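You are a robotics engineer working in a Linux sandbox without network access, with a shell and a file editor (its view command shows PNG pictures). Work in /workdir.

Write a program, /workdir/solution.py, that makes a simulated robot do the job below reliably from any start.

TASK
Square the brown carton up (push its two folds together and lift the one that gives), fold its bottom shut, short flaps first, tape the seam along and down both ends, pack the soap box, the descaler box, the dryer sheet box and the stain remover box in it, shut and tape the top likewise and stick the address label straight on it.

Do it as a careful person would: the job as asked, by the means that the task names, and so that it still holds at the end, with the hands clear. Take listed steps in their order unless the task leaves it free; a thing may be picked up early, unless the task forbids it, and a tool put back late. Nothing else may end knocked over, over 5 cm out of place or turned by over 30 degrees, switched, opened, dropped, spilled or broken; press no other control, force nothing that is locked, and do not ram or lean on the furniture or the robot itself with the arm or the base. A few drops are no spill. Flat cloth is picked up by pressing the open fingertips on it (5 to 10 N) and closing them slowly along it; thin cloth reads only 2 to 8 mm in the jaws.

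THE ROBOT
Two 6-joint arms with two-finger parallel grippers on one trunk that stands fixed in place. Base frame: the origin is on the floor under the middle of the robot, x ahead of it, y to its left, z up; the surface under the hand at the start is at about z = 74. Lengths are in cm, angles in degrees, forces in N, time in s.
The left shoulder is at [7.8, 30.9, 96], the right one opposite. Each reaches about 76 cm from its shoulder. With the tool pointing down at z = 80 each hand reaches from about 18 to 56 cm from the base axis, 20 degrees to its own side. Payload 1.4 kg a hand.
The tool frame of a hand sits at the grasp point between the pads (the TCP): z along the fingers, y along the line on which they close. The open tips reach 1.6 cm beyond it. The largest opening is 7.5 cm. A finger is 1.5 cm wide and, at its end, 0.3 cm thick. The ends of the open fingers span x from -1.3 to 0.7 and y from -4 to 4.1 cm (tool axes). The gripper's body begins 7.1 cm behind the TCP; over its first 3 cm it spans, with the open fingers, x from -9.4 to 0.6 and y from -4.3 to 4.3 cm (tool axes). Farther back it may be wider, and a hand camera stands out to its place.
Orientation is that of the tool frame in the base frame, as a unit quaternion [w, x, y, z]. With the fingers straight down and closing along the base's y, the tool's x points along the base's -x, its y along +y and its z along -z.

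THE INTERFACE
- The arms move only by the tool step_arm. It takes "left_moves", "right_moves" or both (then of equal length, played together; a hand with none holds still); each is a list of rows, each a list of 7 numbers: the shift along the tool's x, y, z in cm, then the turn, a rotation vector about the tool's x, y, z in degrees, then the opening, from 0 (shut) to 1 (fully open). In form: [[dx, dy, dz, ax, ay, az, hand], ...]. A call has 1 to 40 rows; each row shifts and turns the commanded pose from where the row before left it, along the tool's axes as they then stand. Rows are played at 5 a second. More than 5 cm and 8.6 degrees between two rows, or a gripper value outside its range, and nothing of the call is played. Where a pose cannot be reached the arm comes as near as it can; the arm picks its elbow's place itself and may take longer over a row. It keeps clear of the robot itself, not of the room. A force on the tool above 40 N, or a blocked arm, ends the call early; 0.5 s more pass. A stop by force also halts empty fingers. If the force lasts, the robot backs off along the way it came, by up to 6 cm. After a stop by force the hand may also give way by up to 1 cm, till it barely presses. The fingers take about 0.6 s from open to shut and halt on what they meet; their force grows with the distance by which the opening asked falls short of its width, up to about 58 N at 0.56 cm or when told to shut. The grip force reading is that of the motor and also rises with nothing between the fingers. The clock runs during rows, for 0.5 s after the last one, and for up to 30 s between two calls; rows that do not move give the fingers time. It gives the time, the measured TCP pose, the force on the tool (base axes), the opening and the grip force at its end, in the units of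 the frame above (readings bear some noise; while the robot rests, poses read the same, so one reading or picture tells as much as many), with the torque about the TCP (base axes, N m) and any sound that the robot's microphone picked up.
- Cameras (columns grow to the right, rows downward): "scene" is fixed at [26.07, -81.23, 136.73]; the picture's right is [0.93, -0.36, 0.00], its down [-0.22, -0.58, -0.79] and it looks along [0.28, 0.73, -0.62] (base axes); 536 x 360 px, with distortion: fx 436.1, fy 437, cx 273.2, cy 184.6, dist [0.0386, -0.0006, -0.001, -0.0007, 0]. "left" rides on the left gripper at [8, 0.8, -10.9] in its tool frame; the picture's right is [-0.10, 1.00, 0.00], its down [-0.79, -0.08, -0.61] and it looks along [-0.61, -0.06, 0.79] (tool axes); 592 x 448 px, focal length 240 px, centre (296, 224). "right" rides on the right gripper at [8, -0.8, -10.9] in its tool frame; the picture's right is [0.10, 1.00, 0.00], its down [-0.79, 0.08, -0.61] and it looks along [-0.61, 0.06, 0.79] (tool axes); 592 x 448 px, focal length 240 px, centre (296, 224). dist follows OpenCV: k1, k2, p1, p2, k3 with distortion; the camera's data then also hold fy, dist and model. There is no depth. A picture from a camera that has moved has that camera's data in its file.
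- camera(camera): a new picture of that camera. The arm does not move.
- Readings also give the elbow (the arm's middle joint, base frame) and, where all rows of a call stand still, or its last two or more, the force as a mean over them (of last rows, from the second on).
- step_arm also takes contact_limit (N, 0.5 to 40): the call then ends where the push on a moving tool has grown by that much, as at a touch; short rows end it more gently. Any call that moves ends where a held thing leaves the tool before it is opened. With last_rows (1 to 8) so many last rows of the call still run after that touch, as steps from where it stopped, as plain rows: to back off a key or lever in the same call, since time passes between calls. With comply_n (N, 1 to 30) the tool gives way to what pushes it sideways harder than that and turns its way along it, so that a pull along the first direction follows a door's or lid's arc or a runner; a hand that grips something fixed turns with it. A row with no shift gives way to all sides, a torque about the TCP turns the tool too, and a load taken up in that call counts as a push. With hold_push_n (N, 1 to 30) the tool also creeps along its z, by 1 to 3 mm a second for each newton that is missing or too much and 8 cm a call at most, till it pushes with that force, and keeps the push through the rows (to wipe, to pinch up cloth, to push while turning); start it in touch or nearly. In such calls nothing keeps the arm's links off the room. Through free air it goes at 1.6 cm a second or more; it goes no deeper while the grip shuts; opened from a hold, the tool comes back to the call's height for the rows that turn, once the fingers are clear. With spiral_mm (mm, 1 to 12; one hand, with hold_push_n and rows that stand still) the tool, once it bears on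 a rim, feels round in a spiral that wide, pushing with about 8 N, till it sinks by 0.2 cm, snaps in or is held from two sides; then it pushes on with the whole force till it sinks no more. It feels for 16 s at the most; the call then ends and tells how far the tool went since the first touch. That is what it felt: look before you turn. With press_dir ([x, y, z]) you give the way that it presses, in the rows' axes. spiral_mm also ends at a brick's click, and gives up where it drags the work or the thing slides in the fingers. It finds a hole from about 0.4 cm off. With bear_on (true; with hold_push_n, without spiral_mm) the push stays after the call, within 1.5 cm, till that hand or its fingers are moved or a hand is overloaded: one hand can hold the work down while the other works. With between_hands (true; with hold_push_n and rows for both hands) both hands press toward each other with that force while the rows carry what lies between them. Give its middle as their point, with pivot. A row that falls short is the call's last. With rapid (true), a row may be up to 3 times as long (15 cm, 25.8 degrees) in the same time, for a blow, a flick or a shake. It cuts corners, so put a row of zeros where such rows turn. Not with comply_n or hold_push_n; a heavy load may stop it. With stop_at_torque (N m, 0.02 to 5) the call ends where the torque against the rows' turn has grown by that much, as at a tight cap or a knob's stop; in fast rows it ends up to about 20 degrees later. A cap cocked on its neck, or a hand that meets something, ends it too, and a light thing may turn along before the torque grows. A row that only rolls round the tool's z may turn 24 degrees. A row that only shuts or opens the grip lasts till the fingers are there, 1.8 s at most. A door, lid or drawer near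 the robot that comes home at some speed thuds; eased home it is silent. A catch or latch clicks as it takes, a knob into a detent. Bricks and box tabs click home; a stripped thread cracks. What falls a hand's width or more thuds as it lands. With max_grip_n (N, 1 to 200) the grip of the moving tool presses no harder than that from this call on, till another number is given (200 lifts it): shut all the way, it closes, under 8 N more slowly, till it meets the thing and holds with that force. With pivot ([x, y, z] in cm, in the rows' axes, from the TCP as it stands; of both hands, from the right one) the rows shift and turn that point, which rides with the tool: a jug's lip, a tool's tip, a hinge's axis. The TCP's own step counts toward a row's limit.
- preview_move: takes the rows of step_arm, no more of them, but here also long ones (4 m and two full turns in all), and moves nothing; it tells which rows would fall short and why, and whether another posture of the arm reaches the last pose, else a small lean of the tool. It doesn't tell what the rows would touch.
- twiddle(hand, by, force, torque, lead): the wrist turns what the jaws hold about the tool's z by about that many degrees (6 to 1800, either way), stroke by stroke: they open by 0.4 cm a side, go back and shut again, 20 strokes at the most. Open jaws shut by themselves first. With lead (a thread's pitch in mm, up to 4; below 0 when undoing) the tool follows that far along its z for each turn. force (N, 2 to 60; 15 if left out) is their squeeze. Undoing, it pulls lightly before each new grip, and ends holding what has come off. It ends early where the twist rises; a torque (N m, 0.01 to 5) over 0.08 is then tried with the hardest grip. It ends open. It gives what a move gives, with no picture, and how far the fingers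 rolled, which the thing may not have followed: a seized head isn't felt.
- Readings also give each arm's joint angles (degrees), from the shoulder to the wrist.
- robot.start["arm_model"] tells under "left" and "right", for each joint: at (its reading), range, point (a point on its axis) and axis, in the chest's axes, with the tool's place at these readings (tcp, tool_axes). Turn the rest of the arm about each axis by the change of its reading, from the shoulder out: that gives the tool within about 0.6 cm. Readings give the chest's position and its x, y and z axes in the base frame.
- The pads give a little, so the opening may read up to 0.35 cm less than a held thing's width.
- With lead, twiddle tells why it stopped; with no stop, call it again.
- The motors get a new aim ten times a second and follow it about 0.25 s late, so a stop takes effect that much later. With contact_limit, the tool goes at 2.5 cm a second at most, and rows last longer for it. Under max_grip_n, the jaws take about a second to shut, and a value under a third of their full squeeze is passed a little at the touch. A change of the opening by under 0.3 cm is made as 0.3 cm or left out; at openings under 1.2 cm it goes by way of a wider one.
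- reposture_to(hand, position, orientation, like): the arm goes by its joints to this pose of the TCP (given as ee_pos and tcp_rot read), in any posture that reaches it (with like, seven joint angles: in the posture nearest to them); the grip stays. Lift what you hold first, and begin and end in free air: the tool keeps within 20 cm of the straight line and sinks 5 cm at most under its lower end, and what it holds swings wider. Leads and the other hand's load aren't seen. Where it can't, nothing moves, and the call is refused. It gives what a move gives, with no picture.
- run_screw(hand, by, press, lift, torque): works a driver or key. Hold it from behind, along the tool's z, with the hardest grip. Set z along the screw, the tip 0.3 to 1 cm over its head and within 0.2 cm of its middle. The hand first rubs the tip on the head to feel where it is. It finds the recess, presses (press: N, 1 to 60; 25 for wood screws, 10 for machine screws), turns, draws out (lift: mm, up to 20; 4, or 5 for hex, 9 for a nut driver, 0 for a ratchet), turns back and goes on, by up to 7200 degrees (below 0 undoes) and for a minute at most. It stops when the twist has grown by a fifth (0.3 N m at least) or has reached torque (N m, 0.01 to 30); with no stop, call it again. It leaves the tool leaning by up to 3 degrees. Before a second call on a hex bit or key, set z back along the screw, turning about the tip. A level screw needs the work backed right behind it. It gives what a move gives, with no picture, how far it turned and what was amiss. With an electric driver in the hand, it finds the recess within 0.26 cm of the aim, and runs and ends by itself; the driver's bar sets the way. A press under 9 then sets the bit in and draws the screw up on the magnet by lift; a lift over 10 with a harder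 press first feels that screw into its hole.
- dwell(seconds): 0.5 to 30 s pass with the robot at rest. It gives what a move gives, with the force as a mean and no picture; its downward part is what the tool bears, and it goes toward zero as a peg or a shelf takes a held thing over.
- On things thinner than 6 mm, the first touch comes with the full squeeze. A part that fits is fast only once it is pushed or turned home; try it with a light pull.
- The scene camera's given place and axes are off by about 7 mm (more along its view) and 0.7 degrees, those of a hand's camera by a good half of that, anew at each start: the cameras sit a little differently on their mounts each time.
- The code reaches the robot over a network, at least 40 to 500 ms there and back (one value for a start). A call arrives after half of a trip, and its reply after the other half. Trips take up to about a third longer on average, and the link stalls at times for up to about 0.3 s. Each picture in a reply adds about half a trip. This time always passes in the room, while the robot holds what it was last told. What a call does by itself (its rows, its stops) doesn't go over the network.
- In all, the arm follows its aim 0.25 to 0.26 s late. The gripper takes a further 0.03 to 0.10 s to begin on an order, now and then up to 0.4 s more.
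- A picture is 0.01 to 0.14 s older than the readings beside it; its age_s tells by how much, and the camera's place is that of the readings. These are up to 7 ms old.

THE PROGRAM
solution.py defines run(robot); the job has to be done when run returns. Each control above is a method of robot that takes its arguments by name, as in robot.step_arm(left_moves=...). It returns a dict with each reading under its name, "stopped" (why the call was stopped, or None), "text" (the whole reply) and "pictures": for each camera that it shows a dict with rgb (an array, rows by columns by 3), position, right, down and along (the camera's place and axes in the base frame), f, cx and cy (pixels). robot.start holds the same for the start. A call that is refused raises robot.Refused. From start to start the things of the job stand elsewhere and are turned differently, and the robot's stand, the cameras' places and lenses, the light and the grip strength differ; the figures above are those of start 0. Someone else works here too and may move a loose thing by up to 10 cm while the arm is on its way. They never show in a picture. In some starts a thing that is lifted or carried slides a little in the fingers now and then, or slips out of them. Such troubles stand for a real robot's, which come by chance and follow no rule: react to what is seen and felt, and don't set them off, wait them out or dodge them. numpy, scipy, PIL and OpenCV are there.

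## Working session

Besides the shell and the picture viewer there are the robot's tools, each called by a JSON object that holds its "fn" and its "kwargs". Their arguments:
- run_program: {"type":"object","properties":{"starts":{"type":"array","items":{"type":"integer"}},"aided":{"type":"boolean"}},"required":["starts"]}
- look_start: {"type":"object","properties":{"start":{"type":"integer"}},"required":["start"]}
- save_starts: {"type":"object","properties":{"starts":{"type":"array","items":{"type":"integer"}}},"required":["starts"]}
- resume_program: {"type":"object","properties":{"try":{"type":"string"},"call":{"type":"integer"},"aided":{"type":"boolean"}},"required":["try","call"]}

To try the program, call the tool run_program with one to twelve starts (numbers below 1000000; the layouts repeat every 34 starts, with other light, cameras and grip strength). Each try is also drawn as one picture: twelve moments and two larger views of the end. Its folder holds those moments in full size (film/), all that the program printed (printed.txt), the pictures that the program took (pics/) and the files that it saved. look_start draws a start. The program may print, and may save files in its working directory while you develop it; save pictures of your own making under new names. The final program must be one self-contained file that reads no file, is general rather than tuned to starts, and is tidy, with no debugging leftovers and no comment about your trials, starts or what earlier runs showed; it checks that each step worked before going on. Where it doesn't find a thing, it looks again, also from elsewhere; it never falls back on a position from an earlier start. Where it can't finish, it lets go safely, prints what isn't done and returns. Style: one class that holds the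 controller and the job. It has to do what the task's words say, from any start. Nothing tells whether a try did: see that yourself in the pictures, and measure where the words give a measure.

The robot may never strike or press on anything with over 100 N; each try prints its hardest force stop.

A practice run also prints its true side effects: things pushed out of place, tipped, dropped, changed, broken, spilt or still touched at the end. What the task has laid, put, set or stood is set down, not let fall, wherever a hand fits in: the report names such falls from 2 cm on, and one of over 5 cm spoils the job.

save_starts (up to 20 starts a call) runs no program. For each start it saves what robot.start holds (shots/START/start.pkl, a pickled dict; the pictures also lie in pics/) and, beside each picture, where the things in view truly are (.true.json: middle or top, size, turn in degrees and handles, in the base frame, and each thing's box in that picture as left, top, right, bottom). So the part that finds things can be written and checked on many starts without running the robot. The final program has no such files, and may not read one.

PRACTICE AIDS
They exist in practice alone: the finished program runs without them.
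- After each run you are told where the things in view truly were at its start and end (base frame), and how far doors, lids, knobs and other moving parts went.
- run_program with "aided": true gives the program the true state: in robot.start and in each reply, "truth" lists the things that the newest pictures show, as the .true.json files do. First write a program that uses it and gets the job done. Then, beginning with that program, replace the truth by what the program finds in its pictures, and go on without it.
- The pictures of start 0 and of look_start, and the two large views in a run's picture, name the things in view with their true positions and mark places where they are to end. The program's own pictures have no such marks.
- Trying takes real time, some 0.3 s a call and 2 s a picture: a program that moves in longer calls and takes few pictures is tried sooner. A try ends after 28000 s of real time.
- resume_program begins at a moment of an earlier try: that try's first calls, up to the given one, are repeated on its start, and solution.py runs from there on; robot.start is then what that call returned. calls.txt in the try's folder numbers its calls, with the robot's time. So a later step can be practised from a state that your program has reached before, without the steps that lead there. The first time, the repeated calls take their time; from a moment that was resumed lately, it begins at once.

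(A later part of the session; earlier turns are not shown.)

```bash
cd /workdir && wc -l src/*.py && ls
```

```text
   157 src/a_base.py
    40 src/b_things.py
   192 src/b_vision.py
   232 src/c_control.py
   341 src/d_vision.py
  1049 src/e_job.py
  2011 total
dev
pics
runs
shots
solution.py
src
src_073
src_074
src_075
src_077
src_079
src_082
start0
tmp
tools_mont.py
```

```bash
cd /workdir && cat src/c_control.py
```

```text
class Lost(RuntimeError):
    """What a hand held has left it."""


class Packer:
    def __init__(self, robot):
        self.robot = robot
        self.reading = robot.start
        self.errors = SimpleNamespace(mean=np.zeros(30), spread=np.diag(ERRORS**2))
        self.command = {hand: (*self.read_pose(hand), 1.0) for hand in OTHER}
        self.load = {hand: EMPTY for hand in OTHER}  # balls round what a hand holds
        self.obstacles = {}
        self.skew = FLAT_SKEW
        self.heard = ''
        self.sizes = dict(BOXES)  # length, width and height as the boxes lie
        self.misses = dict.fromkeys(BOXES, 0)
        self.filled = dict.fromkeys(QUARTERS, 0)
        self.casts = {}
        self.random = np.random.default_rng(0)
        for hand in OTHER:  # the offsets turn the tool much more than they shift it
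            links = np.zeros((3, 30))
            links[:, OFFSETS[hand]] = jacobian(hand, inverse(hand, vec(40, MOUNT[hand][1] / 2, 86), down())[0])[3:]
            self.learn(links, np.full(3, 0.5), ZERO)

    # ------------------------------------------------------------------ moving

    def learn(self, links, play, value, doubt=0):
        """Take in that links @ errors, but for some play, has this value."""
        mean, spread = self.errors.mean, self.errors.spread
        expected = links @ spread @ links.T + np.diag(play**2)
        gain = spread @ links.T @ np.linalg.inv(expected)
        self.errors = SimpleNamespace(mean=mean + gain @ (value - links @ mean),
                                      spread=spread + gain @ (doubt - expected) @ gain.T + 0.0003 * np.diag(ERRORS**2))

    def correct(self, hand, tcp, axes, sign=1):
        """The true pose that goes with a read one or, with sign -1, the other way round."""
        q = inverse(hand, tcp, axes)[0]
        (p0, p1), (r0, r1), _ = forward(hand, [q, q + sign * self.errors.mean[OFFSETS[hand]]])
        return tcp + p1 - p0, r1 @ r0.T @ axes

    def read_pose(self, hand, reading=None):
        reading = reading or self.reading
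        w, x, y, z = reading[hand + '_tcp_rot']
        return vec(*reading[hand + '_ee_pos']), Rotation.from_quat([x, y, z, w]).as_matrix()

    def pose(self, hand):
        return self.correct(hand, *self.read_pose(hand))

    def aim(self, hand, point=TIP):
        """Where the point is told to be, with the tool's axes and opening."""
        tcp, axes = self.correct(hand, *self.command[hand][:2])
        return tcp + axes @ point, axes, self.command[hand][2]

    def tip(self, hand, point=TIP):
        tcp, axes = self.pose(hand)
        return tcp + axes @ point

    def gap(self, hand):
        return self.reading[hand + '_finger_gap']

    def force(self, hand):
        return vec(*self.reading[hand + '_force'])

    def play(self, paths, **options):
        """Play lists of (tcp, axes, opening), one entry a row. False if the robot was stopped."""
        first = 0
        while first < len(next(iter(paths.values()))):
            poses = {hand: list(accumulate(path[first:first + 40], one_row, initial=self.command[hand])) for hand, path in paths.items()}
            rows = {hand + '_moves': [np.r_[a[1].T @ (b[0] - a[0]), turn_between(a[1], b[1]), np.clip(b[2], 0, 1)].tolist()
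                                      for a, b in zip(way, way[1:])] for hand, way in poses.items()}
            try:
                before, self.reading = self.reading, self.robot.step_arm(**rows, **options)
            except self.robot.Refused as refusal:
                raise RuntimeError(f'a move was refused: {refusal}')
            self.heard += self.reading.get('heard') or ''
            ended = re.search(r'(?:stopped in|as far as the arm can:) row (\d+)', self.reading['text'])
            played = int(ended[1]) if ended else 40
            first += played
            for hand, way in poses.items():
                self.command[hand] = way[min(played, len(way) - 1)]
            if stop := self.reading['stopped']:
                self.renew_aims({hand: self.reading if hand in paths else before for hand in OTHER}, [hand for hand in OTHER if hand not in paths])
                for hand in OTHER:
                    if len(self.load[hand]) and f'({hand} hand): the held thing left' in stop:
                        self.load[hand] = EMPTY
                        raise Lost(f'the {hand} hand lost what it held')
                return False
        return True

    def renew_aims(self, readings, still):
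        """A stop has set both aims to where the hands stood. Fix them there; a hand that held still then bears on as before."""
        aims = {hand: self.aim(hand) for hand in still}
        for hand, reading in readings.items():
            self.command[hand] = (*self.read_pose(hand, reading), self.command[hand][2])
            with suppress(self.robot.Refused):
                self.reading = self.robot.reposture_to(hand=hand, position=reading[hand + '_ee_pos'], orientation=reading[hand + '_tcp_rot'],
                                                       like=reading[hand + '_joint angles'])
        for hand, aim in aims.items():
            if norm(aim[0] - self.aim(hand)[0]) > 1.2:
                self.move(**{hand: aim}, step=1)

    def move(self, left=None, right=None, step=3, turn=7, wait=0, point=TIP, **options):
        """Straight moves through waypoints (place of the point, axes, opening); None keeps a part."""
        ways = {hand: way if isinstance(way, list) else [way]
                for hand, way in ((LEFT, left), (RIGHT, right)) if way is not None}
        paths, wanted = {hand: [] for hand in ways}, {hand: self.aim(hand, point) for hand in ways}
        for index in range(max(map(len, ways.values()))):
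            legs = {}
            for hand, way in ways.items():
                p, axes, opening = wanted[hand] = [old if new is None else new for new, old in
                                                   zip((*way[min(index, len(way) - 1)], None, None), wanted[hand])]
                p0, r0, g0 = (paths[hand] or [self.command[hand]])[-1]
                p1, r1 = self.correct(hand, p - axes @ point, axes, -1)
                legs[hand] = p0 + r0 @ point, p1 + r1 @ point - p0 - r0 @ point, r0, turn_between(r0, r1), g0, opening - g0
            count = max(max(norm(shift) / step, norm(rotvec) / turn, (norm(shift) + np.radians(norm(rotvec)) * norm(point)) / 4.9, 1)
                        for _, shift, _, rotvec, _, _ in legs.values())
            for hand, (p, shift, axes, rotvec, opening, widening) in legs.items():
                for t in np.linspace(0, 1, int(np.ceil(count - 1e-6)) + 1)[1:]:
                    turned = axes @ spin(rotvec * t)
                    paths[hand].append((*within_reach(hand, p + shift * t - turned @ point, turned), opening + widening * t))
        return self.play({hand: path + path[-1:] * wait for hand, path in paths.items()}, **options)

    def reach(self, hand, *way, step=1.5, free=1, within=np.inf):
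        """Go through the waypoints, making good at each what the friction of the joints leaves. False if held back."""
        lag = ZERO
        for p, *rest in way:
            for attempt in range(3):
                self.move(**{hand: (p + lag, *rest)}, step=step, turn=4.5 * step, wait=1)
                error = (p - self.tip(hand)) * free
                if norm(error) < 0.5:
                    break
                lag = np.clip(lag + 0.8 * error, -3, 3)
            if norm(error) > within:
                return False
        return True

    def grip(self, hand, opening, **options):
        return self.move(**{hand: (None, None, opening)}, wait=2, **options)

    def feel_table(self, hand):
        """Learn the hand's height from a fingertip that is pressed on the table."""
        tcp, axes = self.read_pose(hand)
        corner = min((vec(x, side * (self.gap(hand) / 2 + 0.3), TIP[2]) for x in (-1, 0.6) for side in (-1, 1)), key=lambda c: axes[2] @ c)
        links = np.zeros((1, 30))
        links[0, OFFSETS[hand]] = jacobian(hand, inverse(hand, tcp, axes)[0], corner)[5]
        height = self.tip(hand, corner)[2]
        self.trace(f'table {hand} {height - TABLE:.2f} lag {height - self.aim(hand, corner)[0][2]:.2f}')
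        if height - self.aim(hand, corner)[0][2] > 0.6 and abs(height - TABLE) < 1.2:
            self.learn(links, vec(0.12), vec(TABLE - tcp[2] - axes[2] @ corner))

    def balls(self, hand, joints, opening):
        """Centres and radii of balls that cover the arm, the hand and its load."""
        fingers = FINGER_BALLS + vec(0, 3.75 * opening, 0, 0)
        tool = np.vstack([fingers, fingers * vec(1, -1, 1, 1), HAND_BALLS, self.load[hand]])
        tcp, axes, links = forward(hand, joints)
        centres = tcp[..., None, :] + tool[:, :3] @ np.swapaxes(axes, -1, -2)
        return np.concatenate([centres, links], -2), np.r_[tool[:, 3], LINK_RADII]

    def posture(self, hand, p, axes, point=TIP):
        """The joint angles that bring the point to p, and how far the motors then are from their limits."""
        q, margin = inverse(hand, p - axes @ point, axes)
        read = q - self.errors.mean[OFFSETS[hand]]
        return q, margin + min((read - LOWEST).min(), (HIGHEST - read).min()) - min((q - LOWEST).min(), (HIGHEST - q).min())

    def joints(self, hand):
        return inverse(hand, *self.command[hand][:2])[0] + self.errors.mean[OFFSETS[hand]]

    def clearance(self, hand, joints, opening, ignore=()):
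        """Distance of the arm in these postures from everything known."""
        centres, radii = self.balls(hand, joints, opening)
        room = np.full(centres.shape[:-1], 20.0)
        if 'arm' not in ignore:
            other, other_radii = self.balls(OTHER[hand], self.joints(OTHER[hand]), self.command[OTHER[hand]][2])
            flat = centres.reshape(-1, 3)
            squares = (flat**2).sum(1)[:, None] + (other**2).sum(1) - 2 * flat @ other.T
            room = (np.sqrt(np.maximum(squares, 0)) - other_radii).min(1).reshape(room.shape) - 1.5
        if 'table' not in ignore:
            room = np.minimum(room, centres[..., 2] - TABLE)
        room = np.minimum(room, box_distance(centres, *TRUNK, *[box for name, box in self.obstacles.items() if name not in ignore]))
        return (room - radii).min(-1)

    def route(self, hand, goal, opening):
        """Joint corners of a short way to the goal posture that keeps clear of things, or None."""
        start = self.joints(hand)
        weight = vec(1, 1, 1, 0.5, 0.4, 0.25)
        allowed = min(1.5, self.clearance(hand, np.array([start, goal]), opening).min() - 0.4)

        def rate(vias):
            ends = np.broadcast_to([start, goal], (len(vias), 2, 6))
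            corners = np.concatenate([ends[:, :1], vias, ends[:, 1:]], 1)
            legs = np.diff(corners, axis=1)
            lengths = norm(legs * weight)
            samples = corners[:, :-1, None] + legs[:, :, None] * np.linspace(0, 1, 13)[1:, None]
            room = self.clearance(hand, samples.reshape(-1, 6), opening).reshape(samples.shape[:3])
            nearness = (np.maximum(3.5 - room, 0).mean(2) * lengths).sum(1)
            cost, worst = lengths.sum(1) + 3 * nearness, room.min((1, 2))
            if len(self.load[hand]):  # what is held is carried low
                tcp, axes, _ = forward(hand, samples[:, :, 1::2].reshape(len(vias), -1, 6))
                middle = tcp + axes @ self.load[hand][:, :3].mean(0)
                cost += ((middle[:, 1:, 2] - TABLE) * (norm(np.diff(middle, axis=1)) + np.repeat(lengths, 6, 1)[:, 1:] / 20)).sum(1) / 4
            return cost + 300 * np.maximum(allowed - worst, 0), worst

        best = start + (goal - start) * vec(0.25, 0.5, 0.75)[:, None]
        (cost,), (worst,) = rate(best[None])
        for attempt in range(24):
            if (worst > 3 and not len(self.load[hand])) or (attempt >= 8 and worst >= allowed):
                break
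            spread = (20, 14, 10, 7, 5, 12, 4, 3)[attempt % 8] / weight
            noise = self.random.normal(size=(50, 3, 6)) * 0.5 + self.random.normal(size=(50, 1, 6)) * 0.7
            vias = np.clip(best + noise * spread * self.random.random((50, 3, 1)), LOWEST + 7, HIGHEST - 7)
            costs, worsts = rate(vias)
            i = costs.argmin()
            if costs[i] < cost:
                best, cost, worst = vias[i], costs[i], worsts[i]
        return np.vstack([start, best, goal]) if worst >= allowed else None

    def travel(self, hand, p, axes, opening=None, point=TIP, speed=1.0):
        """Go through free air to a pose, round whatever is in the way."""
        opening = self.command[hand][2] if opening is None else opening
        goal, margin = self.posture(hand, p, axes, point)
        corners = self.route(hand, goal, max(opening, self.command[hand][2])) if margin > -3 else None
        if corners is None:
            raise RuntimeError(f'the {hand} arm has no clear way to {np.round(p)}')
        fine = np.vstack([corners[0]] + [np.linspace(a, b, 40)[1:] for a, b in zip(corners, corners[1:])])
        tcp, r, _ = forward(hand, fine)
        turned = np.degrees(Rotation.from_matrix(np.swapaxes(r[:-1], 1, 2) @ r[1:]).magnitude())
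        rows = np.r_[0, np.cumsum(np.maximum(norm(np.diff(tcp, axis=0)) / 4.2, turned / 7.8) / speed + 1e-6)]
        picks = np.linspace(0, rows[-1], int(rows[-1]) + 2)[1:]
        tcp, r, _ = forward(hand, np.column_stack([np.interp(picks, rows, joint) for joint in fine.T]))
        if not self.move(**{hand: [(*pose, opening) for pose in zip(tcp, r)]}, step=4.9, turn=8.5, point=ZERO):
            raise RuntimeError(f'the {hand} arm was stopped on its way')
```

```bash
cd /workdir && sed -n 1,400p src/e_job.py
```

```text
    # ------------------------------------------------------------------ the carton's state

    def choose_spot(self):
        """Where the carton is worked on: in reach of both hands, on the table and clear of the gun."""
        self.spot = (np.clip(self.table_edge + 12, 41, 45), np.clip(self.gun[1] + 19.5, -21, -16))
        self.taping_spot = (min(self.spot[0] + 1, 44), self.spot[1])
        self.lying_spot = (np.clip(self.table_edge + 21, 43.5, 46), -16)
        self.folding_spot = (max(self.table_edge + 9.2, 39), max(self.table_edge - 43, -13), FOLD_YAW)

    def set_carton(self, centre=None, axes=None, skew=None, upper=None, lower=None):
        """Note the carton's pose, its skew from square and the flap angles at its two ends."""
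        for name, value in (('centre', centre), ('axes', axes), ('skew', skew), ('upper', upper), ('lower', lower)):
            if value is not None:
                setattr(self, name, value)
        high, low = (HALF_HIGH + 0.3 + FLAP * max(0, cos(min(flaps))) for flaps in (self.upper, self.lower))
        half = vec(HALF_LONG + 0.2 + HALF_SHORT * abs(sin(self.skew)), HALF_SHORT * cos(self.skew) + 0.3, (high + low) / 2)
        self.obstacles['carton'] = (self.centre + self.axes[:, 2] * (high - low) / 2, self.axes, half)

    def at(self, u, v, w):
        """A point of the carton, measured from the middle between the upper short flaps' hinges."""
        return self.centre + self.axes @ vec(u + v * sin(self.skew), v * cos(self.skew), w + SHORT_HINGE)

    def choose(self, hand, options, poses, ignore=(), room=1.5):
        """Of the (cost, option) pairs, the best one whose poses (tip, axes, opening) are in reach and clear."""
        best, best_cost = None, np.inf
        for cost, option in sorted(options, key=lambda pair: pair[0]):
            trouble = 0
            for p, axes, opening in poses(option):
                q, margin = self.posture(hand, p, axes)
                gap = self.clearance(hand, q, opening, ignore) if margin > 2 else -np.inf
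                trouble = max(trouble, 0.015 * max(0, 18 - margin)**2 + 3 * max(0, room - gap)**2)
                if cost + trouble >= best_cost:
                    break
            else:
                best, best_cost = option, cost + trouble
        self.chosen_cost = best_cost
        return best

    def need(self, hand, *choice, **how):
        option = self.choose(hand, *choice, **how)
        if option is None:
            raise RuntimeError(f'the place is out of the {hand} hand\'s reach')
        return option

    # ------------------------------------------------------------------ squaring up

    def square_up(self):
        for spread in (1.45, 1.0, 1.9, 0.6, 1.45, 2.3):
            if self.open_tube(spread):
                return
            self.find_flat_carton()
            self.clear_space()
        raise RuntimeError('the folds did not give')

    def open_tube(self, spread):
        """Push the folds together, lift the right one and bend the creases past square."""
        frame, left_fold = self.fold_frame()

        def place(x, y, z):
            return left_fold + frame @ vec(x, y, z)

        options = [(0.1 * abs(x) + 0.04 * abs(tilt - 35) + 0.05 * abs(ahead), (x, rot(X, -tilt) @ down(0, ahead)))
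                   for x in (0, -1.5, 1.5, -3, 3) for tilt in (35, 28, 42) for ahead in (0, 10, -10)]
        x, left_tool = self.need(LEFT, options, lambda o: [(place(o[0], y, 0.3), frame @ o[1], 0) for y in (0, 1.5)], ('carton', 'table', 'arm'))
        options = [(0.1 * ahead + 0.3 * (25 - tilt), rot(X, tilt) @ down(0, ahead)) for tilt in (25, 20, 15) for ahead in (0, 8, 16, 24, 32)]
        right_tool = self.need(RIGHT, options, lambda tool: [(place(x / 2, y, z), frame @ tool, 0.2) for y, z in ((-38, 6), (-37, 1), (-24, 16))],
                               ('carton', 'table', 'arm'), 0.5)
        corner = TIP + (spread / 2 + 0.3) * Y
        seam = (spread + 0.6) * right_tool[2, 1]

        def left(y, force):
            return pushing(LEFT, place(x, y, 0.2), frame @ left_tool, frame @ force)

        def right(y, z, force):
            p, axes = pushing(RIGHT, place(x / 2, y, z), frame @ right_tool, frame @ force, point=corner)
            return p + axes @ (TIP - corner), axes

        self.travel(RIGHT, place(x / 2, -37.7, 6), frame @ right_tool, spread / 7.5, corner)
        self.travel(LEFT, place(x, 1.5, 6), frame @ left_tool, 0)
        planned = left_fold
        if not self.glance(LEFT, RIGHT):
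            return False
        self.set_carton(skew=FLAT_SKEW)
        frame, left_fold = self.fold_frame()
        if norm(left_fold - planned) > 3:
            return False
        self.move([left(1.5, Z), left(1.5, -6 * Z)], [right(-37.7, seam + 1, ZERO), right(-37.7, seam, -6 * Z)], step=1, wait=1)
        self.feel_table(LEFT)
        self.feel_table(RIGHT)
        self.move([left(0, -2 * Y - 5 * Z), left(0, -10 * Y - 4 * Z)],
                  [right(-35.8, seam, 2 * Y - 4 * Z), right(-35.4, seam, 10 * Y - 3 * Z)], step=0.6, wait=2)
        start, contact = frame.T @ (self.tip(LEFT) - left_fold), frame.T @ (self.tip(RIGHT, corner) - left_fold)

        def arc(angle, force, radius=15):
            p = contact + vec(0, 15 - radius * cos(angle), radius * sin(angle) - 15 * sin(2))
            return p[1], p[2], force * (start - p) * vec(0, 1, 1) / norm(start - p)

        # Each stage: the angles with their forces, and the distance of the tips below which one has slipped.
        for steps, least in (([], 33.3), ([(2, 27)], 32), ([(6, 27), (12, 27)], 31.5), ([(20, 22), (32, 15)], 30.5)):
            moved = not steps or self.move([left(start[1], (2 - force) * Y - 4 * Z) for _, force in steps], [right(*arc(*s)) for s in steps], step=1, wait=2)
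            self.trace(f'span {norm(self.tip(RIGHT, corner) - self.tip(LEFT)):.1f}')
            if not moved or norm(self.tip(RIGHT, corner) - self.tip(LEFT)) < least:
                self.leave_folds()
                return False
        steps = [(45, 8), (60, 4), (75, 2), (90, 1), (105, 1), (118, 1)]
        self.move([left(start[1], -force * Y - 3 * Z) for _, force in steps], [right(*arc(a, f, 14.5)) for a, f in steps], step=1.2, wait=1)
        aside = self.need(LEFT, [(0.1 * back, place(x - back, 14, 12)) for back in (0, 4, 8, 12, 16)],
                          lambda p: [(p, frame @ left_tool, 0)], ('carton', 'arm'))
        self.move(left=[(place(x, 5, 6), frame @ left_tool), (aside, None)])
        self.move(right=[right(*arc(a, 0, 14)[:2], -3 * Z) for a in (126, 134, 140)], step=1, wait=10)
        self.move(right=[right(*arc(a, 0, radius)) for a, radius in ((130, 14.5), (118, 14.8), (106, 15.2), (94, 16), (78, 17.5), (55, 19))], step=1.5)
        self.set_carton(place(0, -11, HALF_SHORT), skew=6)
        self.see_carton(skews=(0, -12, 12, 24))
        return True

    def fold_frame(self):
        """Axes of the flat carton, y towards its left fold, and the middle of that fold."""
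        frame = rot(Z, heading(self.axes[:, 0]) - 90)
        return frame, vec(*self.centre[:2], TABLE) + sum(CREASES) * frame[:, 1]

    def leave_folds(self):
        outward = self.axes[:, 0]
        self.move(*[[(self.tip(hand) + side * outward + rise * Z, self.pose(hand)[1]) for rise in (0, 8)]
                    for hand, side in ((LEFT, 1), (RIGHT, -1))], step=1.5)

    def bring_to_work_spot(self):
        """Slide the lying tube, held low between the fingertips, to the free part of the table."""
        yaw, foot = heading(self.axes[:, 0]), HALF_SHORT * sin(self.skew)
        start, goal = vec(*self.centre[:2], TABLE + 1.6) + self.axes[:, 0] * foot, vec(*self.lying_spot, TABLE + 1.6)
        if norm(goal - start) > 2.5 or abs(yaw - FOLD_YAW) > 5:
            self.carry([(start + (goal - start) * t, yaw + (FOLD_YAW - yaw) * t, 0, 5) for t in (0, 0.33, 0.67, 1)], self.skew)
            self.set_carton(vec(goal[0], goal[1] - foot, self.centre[2]), rot(Z, FOLD_YAW) @ rot(X, -90))
            self.see_carton(skews=(0, -12, 12))

    def stand_up(self):
        """Lift the lying tube by its upper bottom flap and stand it on its other end."""
        frame = rot(Z, heading(self.axes[:, 0]) - 90)
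        reach = HALF_HIGH + FLAP
        pivot = vec(*self.centre[:2], TABLE) + frame @ vec(reach, -1, 0)
        edge = vec(-2 * reach, 0, 2 * HALF_SHORT * cos(self.skew) - 0.2)

        def tool(pitch):
            return frame @ rot(Y, pitch - 90) @ down(90, 33)

        def scoop(pitch):
            opening = 1 - pitch / 50
            return (pivot + frame @ (rot(Y, pitch) @ edge + rot(Y, 45) @ vec(3.7, 0, 3.75 * opening)), tool(45), opening)

        first = scoop(0)[0] - 1.2 * Z
        self.travel(RIGHT, first + vec(-8, -1.5, 3.5), tool(45), 1)
        self.reach(RIGHT, (first + vec(-5.5, -1, 2.5),), (first,))
        self.move(right=[scoop(pitch) for pitch in range(5, 46, 5)], step=2, wait=1)
        self.grip(RIGHT, 0)
        if not 0.15 < self.gap(RIGHT) < 0.6:
            raise RuntimeError('the flap was missed')
        held = scoop(45)[0]
        self.set_carton(vec(self.folding_spot[0], -13, TABLE + reach), rot(Z, FOLD_YAW))
        end = self.at(CREASES[1] * sin(self.skew) - 1, -7.5, 4)
        self.move(right=[(held + vec(-3, 0, 2), tool(53)), (end + vec(-2, 0, 3.5), tool(75)),
                         (end + 1.2 * Z, self.axes @ rot(X, -4) @ down(0, 33))], step=1.5, turn=4, wait=1)
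        self.move(right=(end, None), step=1, wait=1)
        self.leave_far_flap()
        self.see_carton()

    # ------------------------------------------------------------------ folding

    def fold(self, hand, hinge, inward, tool, end, hold, force=2.5, ease=11, angle=0):
        """Push a flap over with the fingertips, following it round, while the other hand holds the carton.

        tool(angle) gives the hand's axes and its place along the hinge, hold(angle) the other hand's
        place, axes and moment. Easing off now and then lets a flap that rubs square the tube.
        Returns the angle reached.
        """
        other, along, radius, pad = OTHER[hand], np.cross(Z, inward), 5.9, 0.5
        eased = stalls = radial_fix = side_fix = 0
        hold_fix = ZERO

        def ray(a):
            return inward * sin(a) + Z * cos(a)

        def aim(a, push):
            p = hinge + ray(a) * radius - ray(a + 90) * pad + along * side
            goal, r = pushing(hand, p, axes, push, max_lag=12)
            return p, (goal + ray(a) * radial_fix + along * side_fix, r, 0)

        while angle < end - 4:
            target = min(end, angle + (10 if angle < 30 else 18))
            axes, side = tool(target)
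            push = force * ray((angle + target) / 2 + 90)
            p, goal = aim(target, push)
            held, held_axes, moment = hold(target)
            reaction = -push * vec(1, 1, 0)
            p_other, r_other = pushing(other, held, held_axes, reaction - 2 * Z * (angle > 30), np.cross(p - held, reaction) + moment)
            ways = {hand: goal, other: (p_other + hold_fix, r_other, 0)}
            if not self.move(**ways, step=1.2, turn=5, wait=1):
                force -= 3
            drift = (self.tip(other) - held) * vec(1, 1, 0)
            hold_fix = hold_fix - 0.6 * drift
            d = self.tip(hand) - hinge - drift
            found_radius = np.sqrt(max(1, (d @ inward)**2 + d[2]**2 - pad**2))
            found = heading((d[2], d @ inward)) + heading((found_radius, pad))
            force = np.clip(force + 2 * np.radians(target - found) * radius, 0, 12 if found < 55 else 16)
            radial_fix = np.clip(radial_fix + 0.6 * (radius - found_radius), -1.5, 1.5)
            side_fix += 0.5 * (side - d @ along)
            self.trace(f'fold t{target:.0f} a{found:.0f} r{found_radius:.1f} f{force:.1f}')
            stalls = stalls + 1 if found < angle + 3 else 0
            angle = max(found, 0)
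            if found_radius < 3.6:
                return 0
            if stalls >= (5 if angle < end - 12 else 2):
                break
            if force > ease and angle > max(30, eased + 8):
                eased, force = angle, force - 2
                self.move(**{**ways, hand: aim(angle, 2 * inward)[1]}, step=2, wait=2)
        return angle

    def far_flap_grip(self, angle, u=7.3):
        """Where the left hand pinches the far flap, near its left end."""
        flap = self.axes @ rot(X, -angle)
        return self.at(0, -7.5, 0.35) + flap @ vec(u, -0.15, 4), flap @ down(180, 75)

    def far_flap_angle(self):
        normal = self.axes.T @ self.pose(LEFT)[1][:, 1]
        return wrap(-heading(normal[1:]), 180)

    def pinch_far_flap(self):
        """Take the far flap with the right hand and bring the carton to where its flaps are folded."""
        for attempt in range(3):
            p, axes = self.at(-5, -7.5, 3.3), self.axes @ down(0, 33)
            self.travel(RIGHT, p - 7 * axes[:, 2], self.axes @ rot(X, -18) @ down(0, 33), 0.7)
            self.reach(RIGHT, (p, axes))
            self.grip(RIGHT, 0, max_grip_n=200)
            if 0.15 < self.gap(RIGHT) < 0.6:
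                break
            self.leave_far_flap()
            self.see_carton()
        else:
            raise RuntimeError('the far flap was missed')
        x, y, yaw = self.folding_spot
        self.set_carton(vec(x, y, self.centre[2]) + rot(Z, yaw) @ X * CREASES[1] * sin(self.skew), rot(Z, yaw))
        # The open tube hangs just clear of the table, so that it is free to square itself.
        p = self.at(-5, -7.5, 3.3 + 0.3 * (self.lower != SHUT))
        axes = self.axes @ down(0, 33)
        self.reach(RIGHT, (p, axes), step=1, free=X + Y)
        self.move(right=(p - 0.3 * self.axes[:, 1], axes), step=1, wait=1)
        self.see_carton([LEFT])

    def leave_far_flap(self):
        self.grip(RIGHT, 0.6)
        self.move(right=(self.tip(RIGHT) - 7 * self.pose(RIGHT)[1][:, 2], self.axes @ rot(X, -18) @ down(0, 33)))

    def crease_left_flap(self):
        """Pinch the left flap and roll it inwards, which also squares the open tube."""
        skew, hinge = self.skew, self.at(CREASES[0], 0, 0)

        def grip(angle, back=0, tilt=None):
            flap = self.axes @ rot(Z, -skew * max(0, 1 - angle / 25)) @ rot(Y, -angle)
            axes = flap @ down(-90, tilt or outward)
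            return hinge + flap @ vec(0.15, 6.5 - (tilt or outward) / 4, 4.7) - back * axes[:, 2], axes

        outward = self.need(RIGHT, [(0.5 * (tilt - 28), tilt) for tilt in (28, 32, 36, 42)],
                            lambda tilt: [(*grip(self.upper[0], 5, tilt), 0.6)], ('carton', 'arm'))
        self.travel(RIGHT, *grip(self.upper[0], 5), 0.6)
        self.reach(RIGHT, grip(self.upper[0]))
        self.grip(RIGHT, 0, max_grip_n=200)
        if 0.15 < self.gap(RIGHT) < 0.6:
            self.move(right=[pushing(RIGHT, *grip(angle), -2.5 * Z, -self.axes[:, 1] * min(2 * angle, 35))
                             for angle in np.linspace(self.upper[0], 53, 6)[1:]], step=1, turn=3, wait=4)
            self.move(right=grip(26))
            self.set_carton(skew=np.clip(skew, -4, 4), upper=(24, 0, 0, 0))
        self.grip(RIGHT, 0.4)
        self.move(right=grip(self.upper[0], 5.5))
        self.see_carton()

    def fold_left_flap(self):
        """Push the left flap over close to the far wall, which the right hand holds."""
        lever, skew = 1.9, self.skew
        held, g = (*self.aim(RIGHT)[:2], ZERO), self.axes

        def tool(a):
            return g @ down(200, np.interp(a, (25, 70), (52, 33))), np.interp(a, (58, 90), (7.5 - lever, 3.2))

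        self.travel(LEFT, self.at(17, lever - 6, 7), tool(0)[0], 0)
        self.move(left=pushing(LEFT, self.at(11.3, lever - 7.5, 5.9), tool(0)[0], -g[:, 0]), step=1.2, wait=1)
        self.set_carton(self.centre + g @ vec(-sin(skew), 1 - cos(skew), 0) * CREASES[1], skew=0)
        if self.fold(LEFT, self.at(HALF_LONG, 0, 0), -g[:, 0], tool, 125, lambda a: held) > 100:
            self.move(left=(None, None), wait=110)
            self.move(left=[(self.at(7, 1, 3), tool(0)[0]), (self.at(15, 0, 7), None)], right=held[:2])
            self.reach(RIGHT, (held[0] - 0.3 * Z * (self.lower != SHUT), held[1]), step=1)
            self.set_carton(upper=(66, 0, 0, 0))
            return True
        self.move(left=[(self.tip(LEFT) + 3 * g[:, 0] + Z, tool(0)[0]), (self.at(17, -3, 7), None)], right=held[:2])
        self.leave_far_flap()
        self.see_carton(skews=(0, -12, 12, 24))
        return False

    def fold_flaps(self):
        """Fold the short flaps, then crease the long ones over them."""
        for attempt in range(3):
            if self.lower != SHUT or attempt:
                self.crease_left_flap()
            self.pinch_far_flap()
            if self.fold_left_flap():
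                break
        else:
            raise RuntimeError('the left flap stuck')
        self.hand_over_far_flap()
        self.fold_right_flap()
        self.fold_far_flap()

    def hand_over_far_flap(self):
        """The left hand takes the far flap, which frees the right one for the right flap."""
        g, held = self.axes, self.tip(RIGHT)
        self.move(left=(*self.far_flap_grip(0, 15), 0.6))
        self.reach(LEFT, self.far_flap_grip(0, 12.5), self.far_flap_grip(0), step=2)
        self.move(left=(None, None, 0), right=(None, None, 0.5), wait=3, max_grip_n=200)
        self.move(right=[(held + g @ vec(-1, 0, 2.5), g @ down(-15, 30)), (held + g @ vec(-3, 0, 5.5), g @ down(-35, 35)),
                         (self.at(-15, -4, 9), g @ down(-35, 50), 0)])

    def hold_far_flap(self):
        """See to it that the left hand pinches the far flap."""
        for attempt in range(4):
            if 0.15 < self.gap(LEFT) < 0.6:
                return
            self.grip(LEFT, 0.4)
            self.move(left=(self.tip(LEFT) - 7 * self.pose(LEFT)[1][:, 2], None))
            self.see_carton()
            angle = self.upper[2]
            self.travel(LEFT, *self.far_flap_grip(angle, 15), 0.5)
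            self.reach(LEFT, self.far_flap_grip(angle, 12.5), self.far_flap_grip(angle), step=2)
            self.grip(LEFT, 0, max_grip_n=200)
        raise RuntimeError('the far flap was missed')

    def fold_right_flap(self):
        def tool(a):
            return (self.axes @ down(np.interp(a, (40, 80), (-30, -8)), np.interp(a, (25, 70), (50, 36))),
                    np.interp(a, (40, 90), (-3, 0.6)))

        for attempt in range(4):
            self.hold_far_flap()
            outward = rot(self.axes[:, 0], 4 - 2 * (not attempt))  # the far flap leans out of the way, more at each attempt
            held = (self.tip(LEFT) + outward @ (4 * Z) - 4 * Z, outward @ self.aim(LEFT)[1], ZERO)
            self.travel(RIGHT, self.at(-15, -4, 9), self.axes @ down(-35, 50), 0)
            self.glance(LEFT, RIGHT)
            self.reach(RIGHT, (self.at(-11.8, -3, 5.9),))
            hinge = self.at(-HALF_LONG, -1.5, 0) + 1.5 * self.axes[:, 1]
            if self.fold(RIGHT, hinge, self.axes[:, 0], tool, 104, lambda a: held) > 88:
                return
            self.move(left=held[:2], right=[(self.tip(RIGHT) + self.axes @ vec(-3, 0, 4), tool(30)[0]), (self.at(-15, -4, 9), None)], step=2)
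        raise RuntimeError('the right flap stuck')

    def roll_far_flap(self, angle):
        return pushing(LEFT, *self.far_flap_grip(angle), -4 * Z, -42 * self.axes[:, 0])

    def fold_far_flap(self):
        """Tipped a little, the far flap keeps one short flap down while the other is pressed; then it goes over both."""
        tool, u, end = self.axes @ down(-8, 36), self.axes[:, 0], -1
        for attempt in range(5):
            for angle in ((30, 47) if attempt else (20,)):
                self.move(left=self.roll_far_flap(angle), step=1, turn=4, wait=1)
                self.trace(f'tipped {self.far_flap_angle():.0f}')
                if self.far_flap_angle() < angle - 8 or self.gap(LEFT) > 0.5:
                    self.move(left=self.roll_far_flap(20), step=1, turn=4)
                    break
            else:
                if attempt:
                    self.move(right=[(self.at(5 * end, 0.6, 3), tool), (self.at(0, 2, 9), self.axes @ down(-30, 40))], step=2)
                    self.set_carton(upper=(86, 86, 45, 0))
                    return
            self.move(right=[(self.at(5 * end, 0.6, 5.5), tool), (self.at(-5.5 * end, 0.6, 5.5), None)], step=2)
            end = -end
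            self.fold(RIGHT, self.at(HALF_LONG * end, 0, 0), -u * end, lambda a: (tool, -0.6 * end), 99,
                      lambda a: (*self.far_flap_grip(18), -36 * u), force=4, ease=20, angle=54)
        raise RuntimeError('the far flap stuck')

    def turn_for_taping(self):
        """Turn the carton by its far flap, so that each hand has its own side of the seam."""
        self.travel(RIGHT, vec(self.spot[0] - 6, self.spot[1] - 20, 99), down(20, 35), 1)
        start, yaw = self.centre, heading(self.axes[:, 0])
        goal = vec(*self.taping_spot, start[2])
        way = []
        for t in (0.25, 0.5, 0.75, 1):
            self.set_carton(start + (goal - start) * t, rot(Z, yaw + (TAPE_YAW - yaw) * t))
            way.append(pushing(LEFT, *self.far_flap_grip(45), ZERO, -25 * self.axes[:, 0]))
        self.move(left=way, step=1.5, turn=4, wait=2)
        self.see_carton([RIGHT])

    def fold_near_flap(self):
        """Push the near flap flat while the far one gives way to it, and keep it there."""
        def tool(a):
            return self.axes @ down(-58, np.interp(a, (30, 80), (50, 38))), 0

        def giving_way(a):
            angle = np.interp(a, (35, 65), (64, 42))
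            return (*self.far_flap_grip(angle), -self.axes[:, 0] * (angle - 35))

        for attempt in range(3):
            self.hold_far_flap()
            self.travel(RIGHT, self.at(-2.5, 11, 9), tool(0)[0], 0)
```

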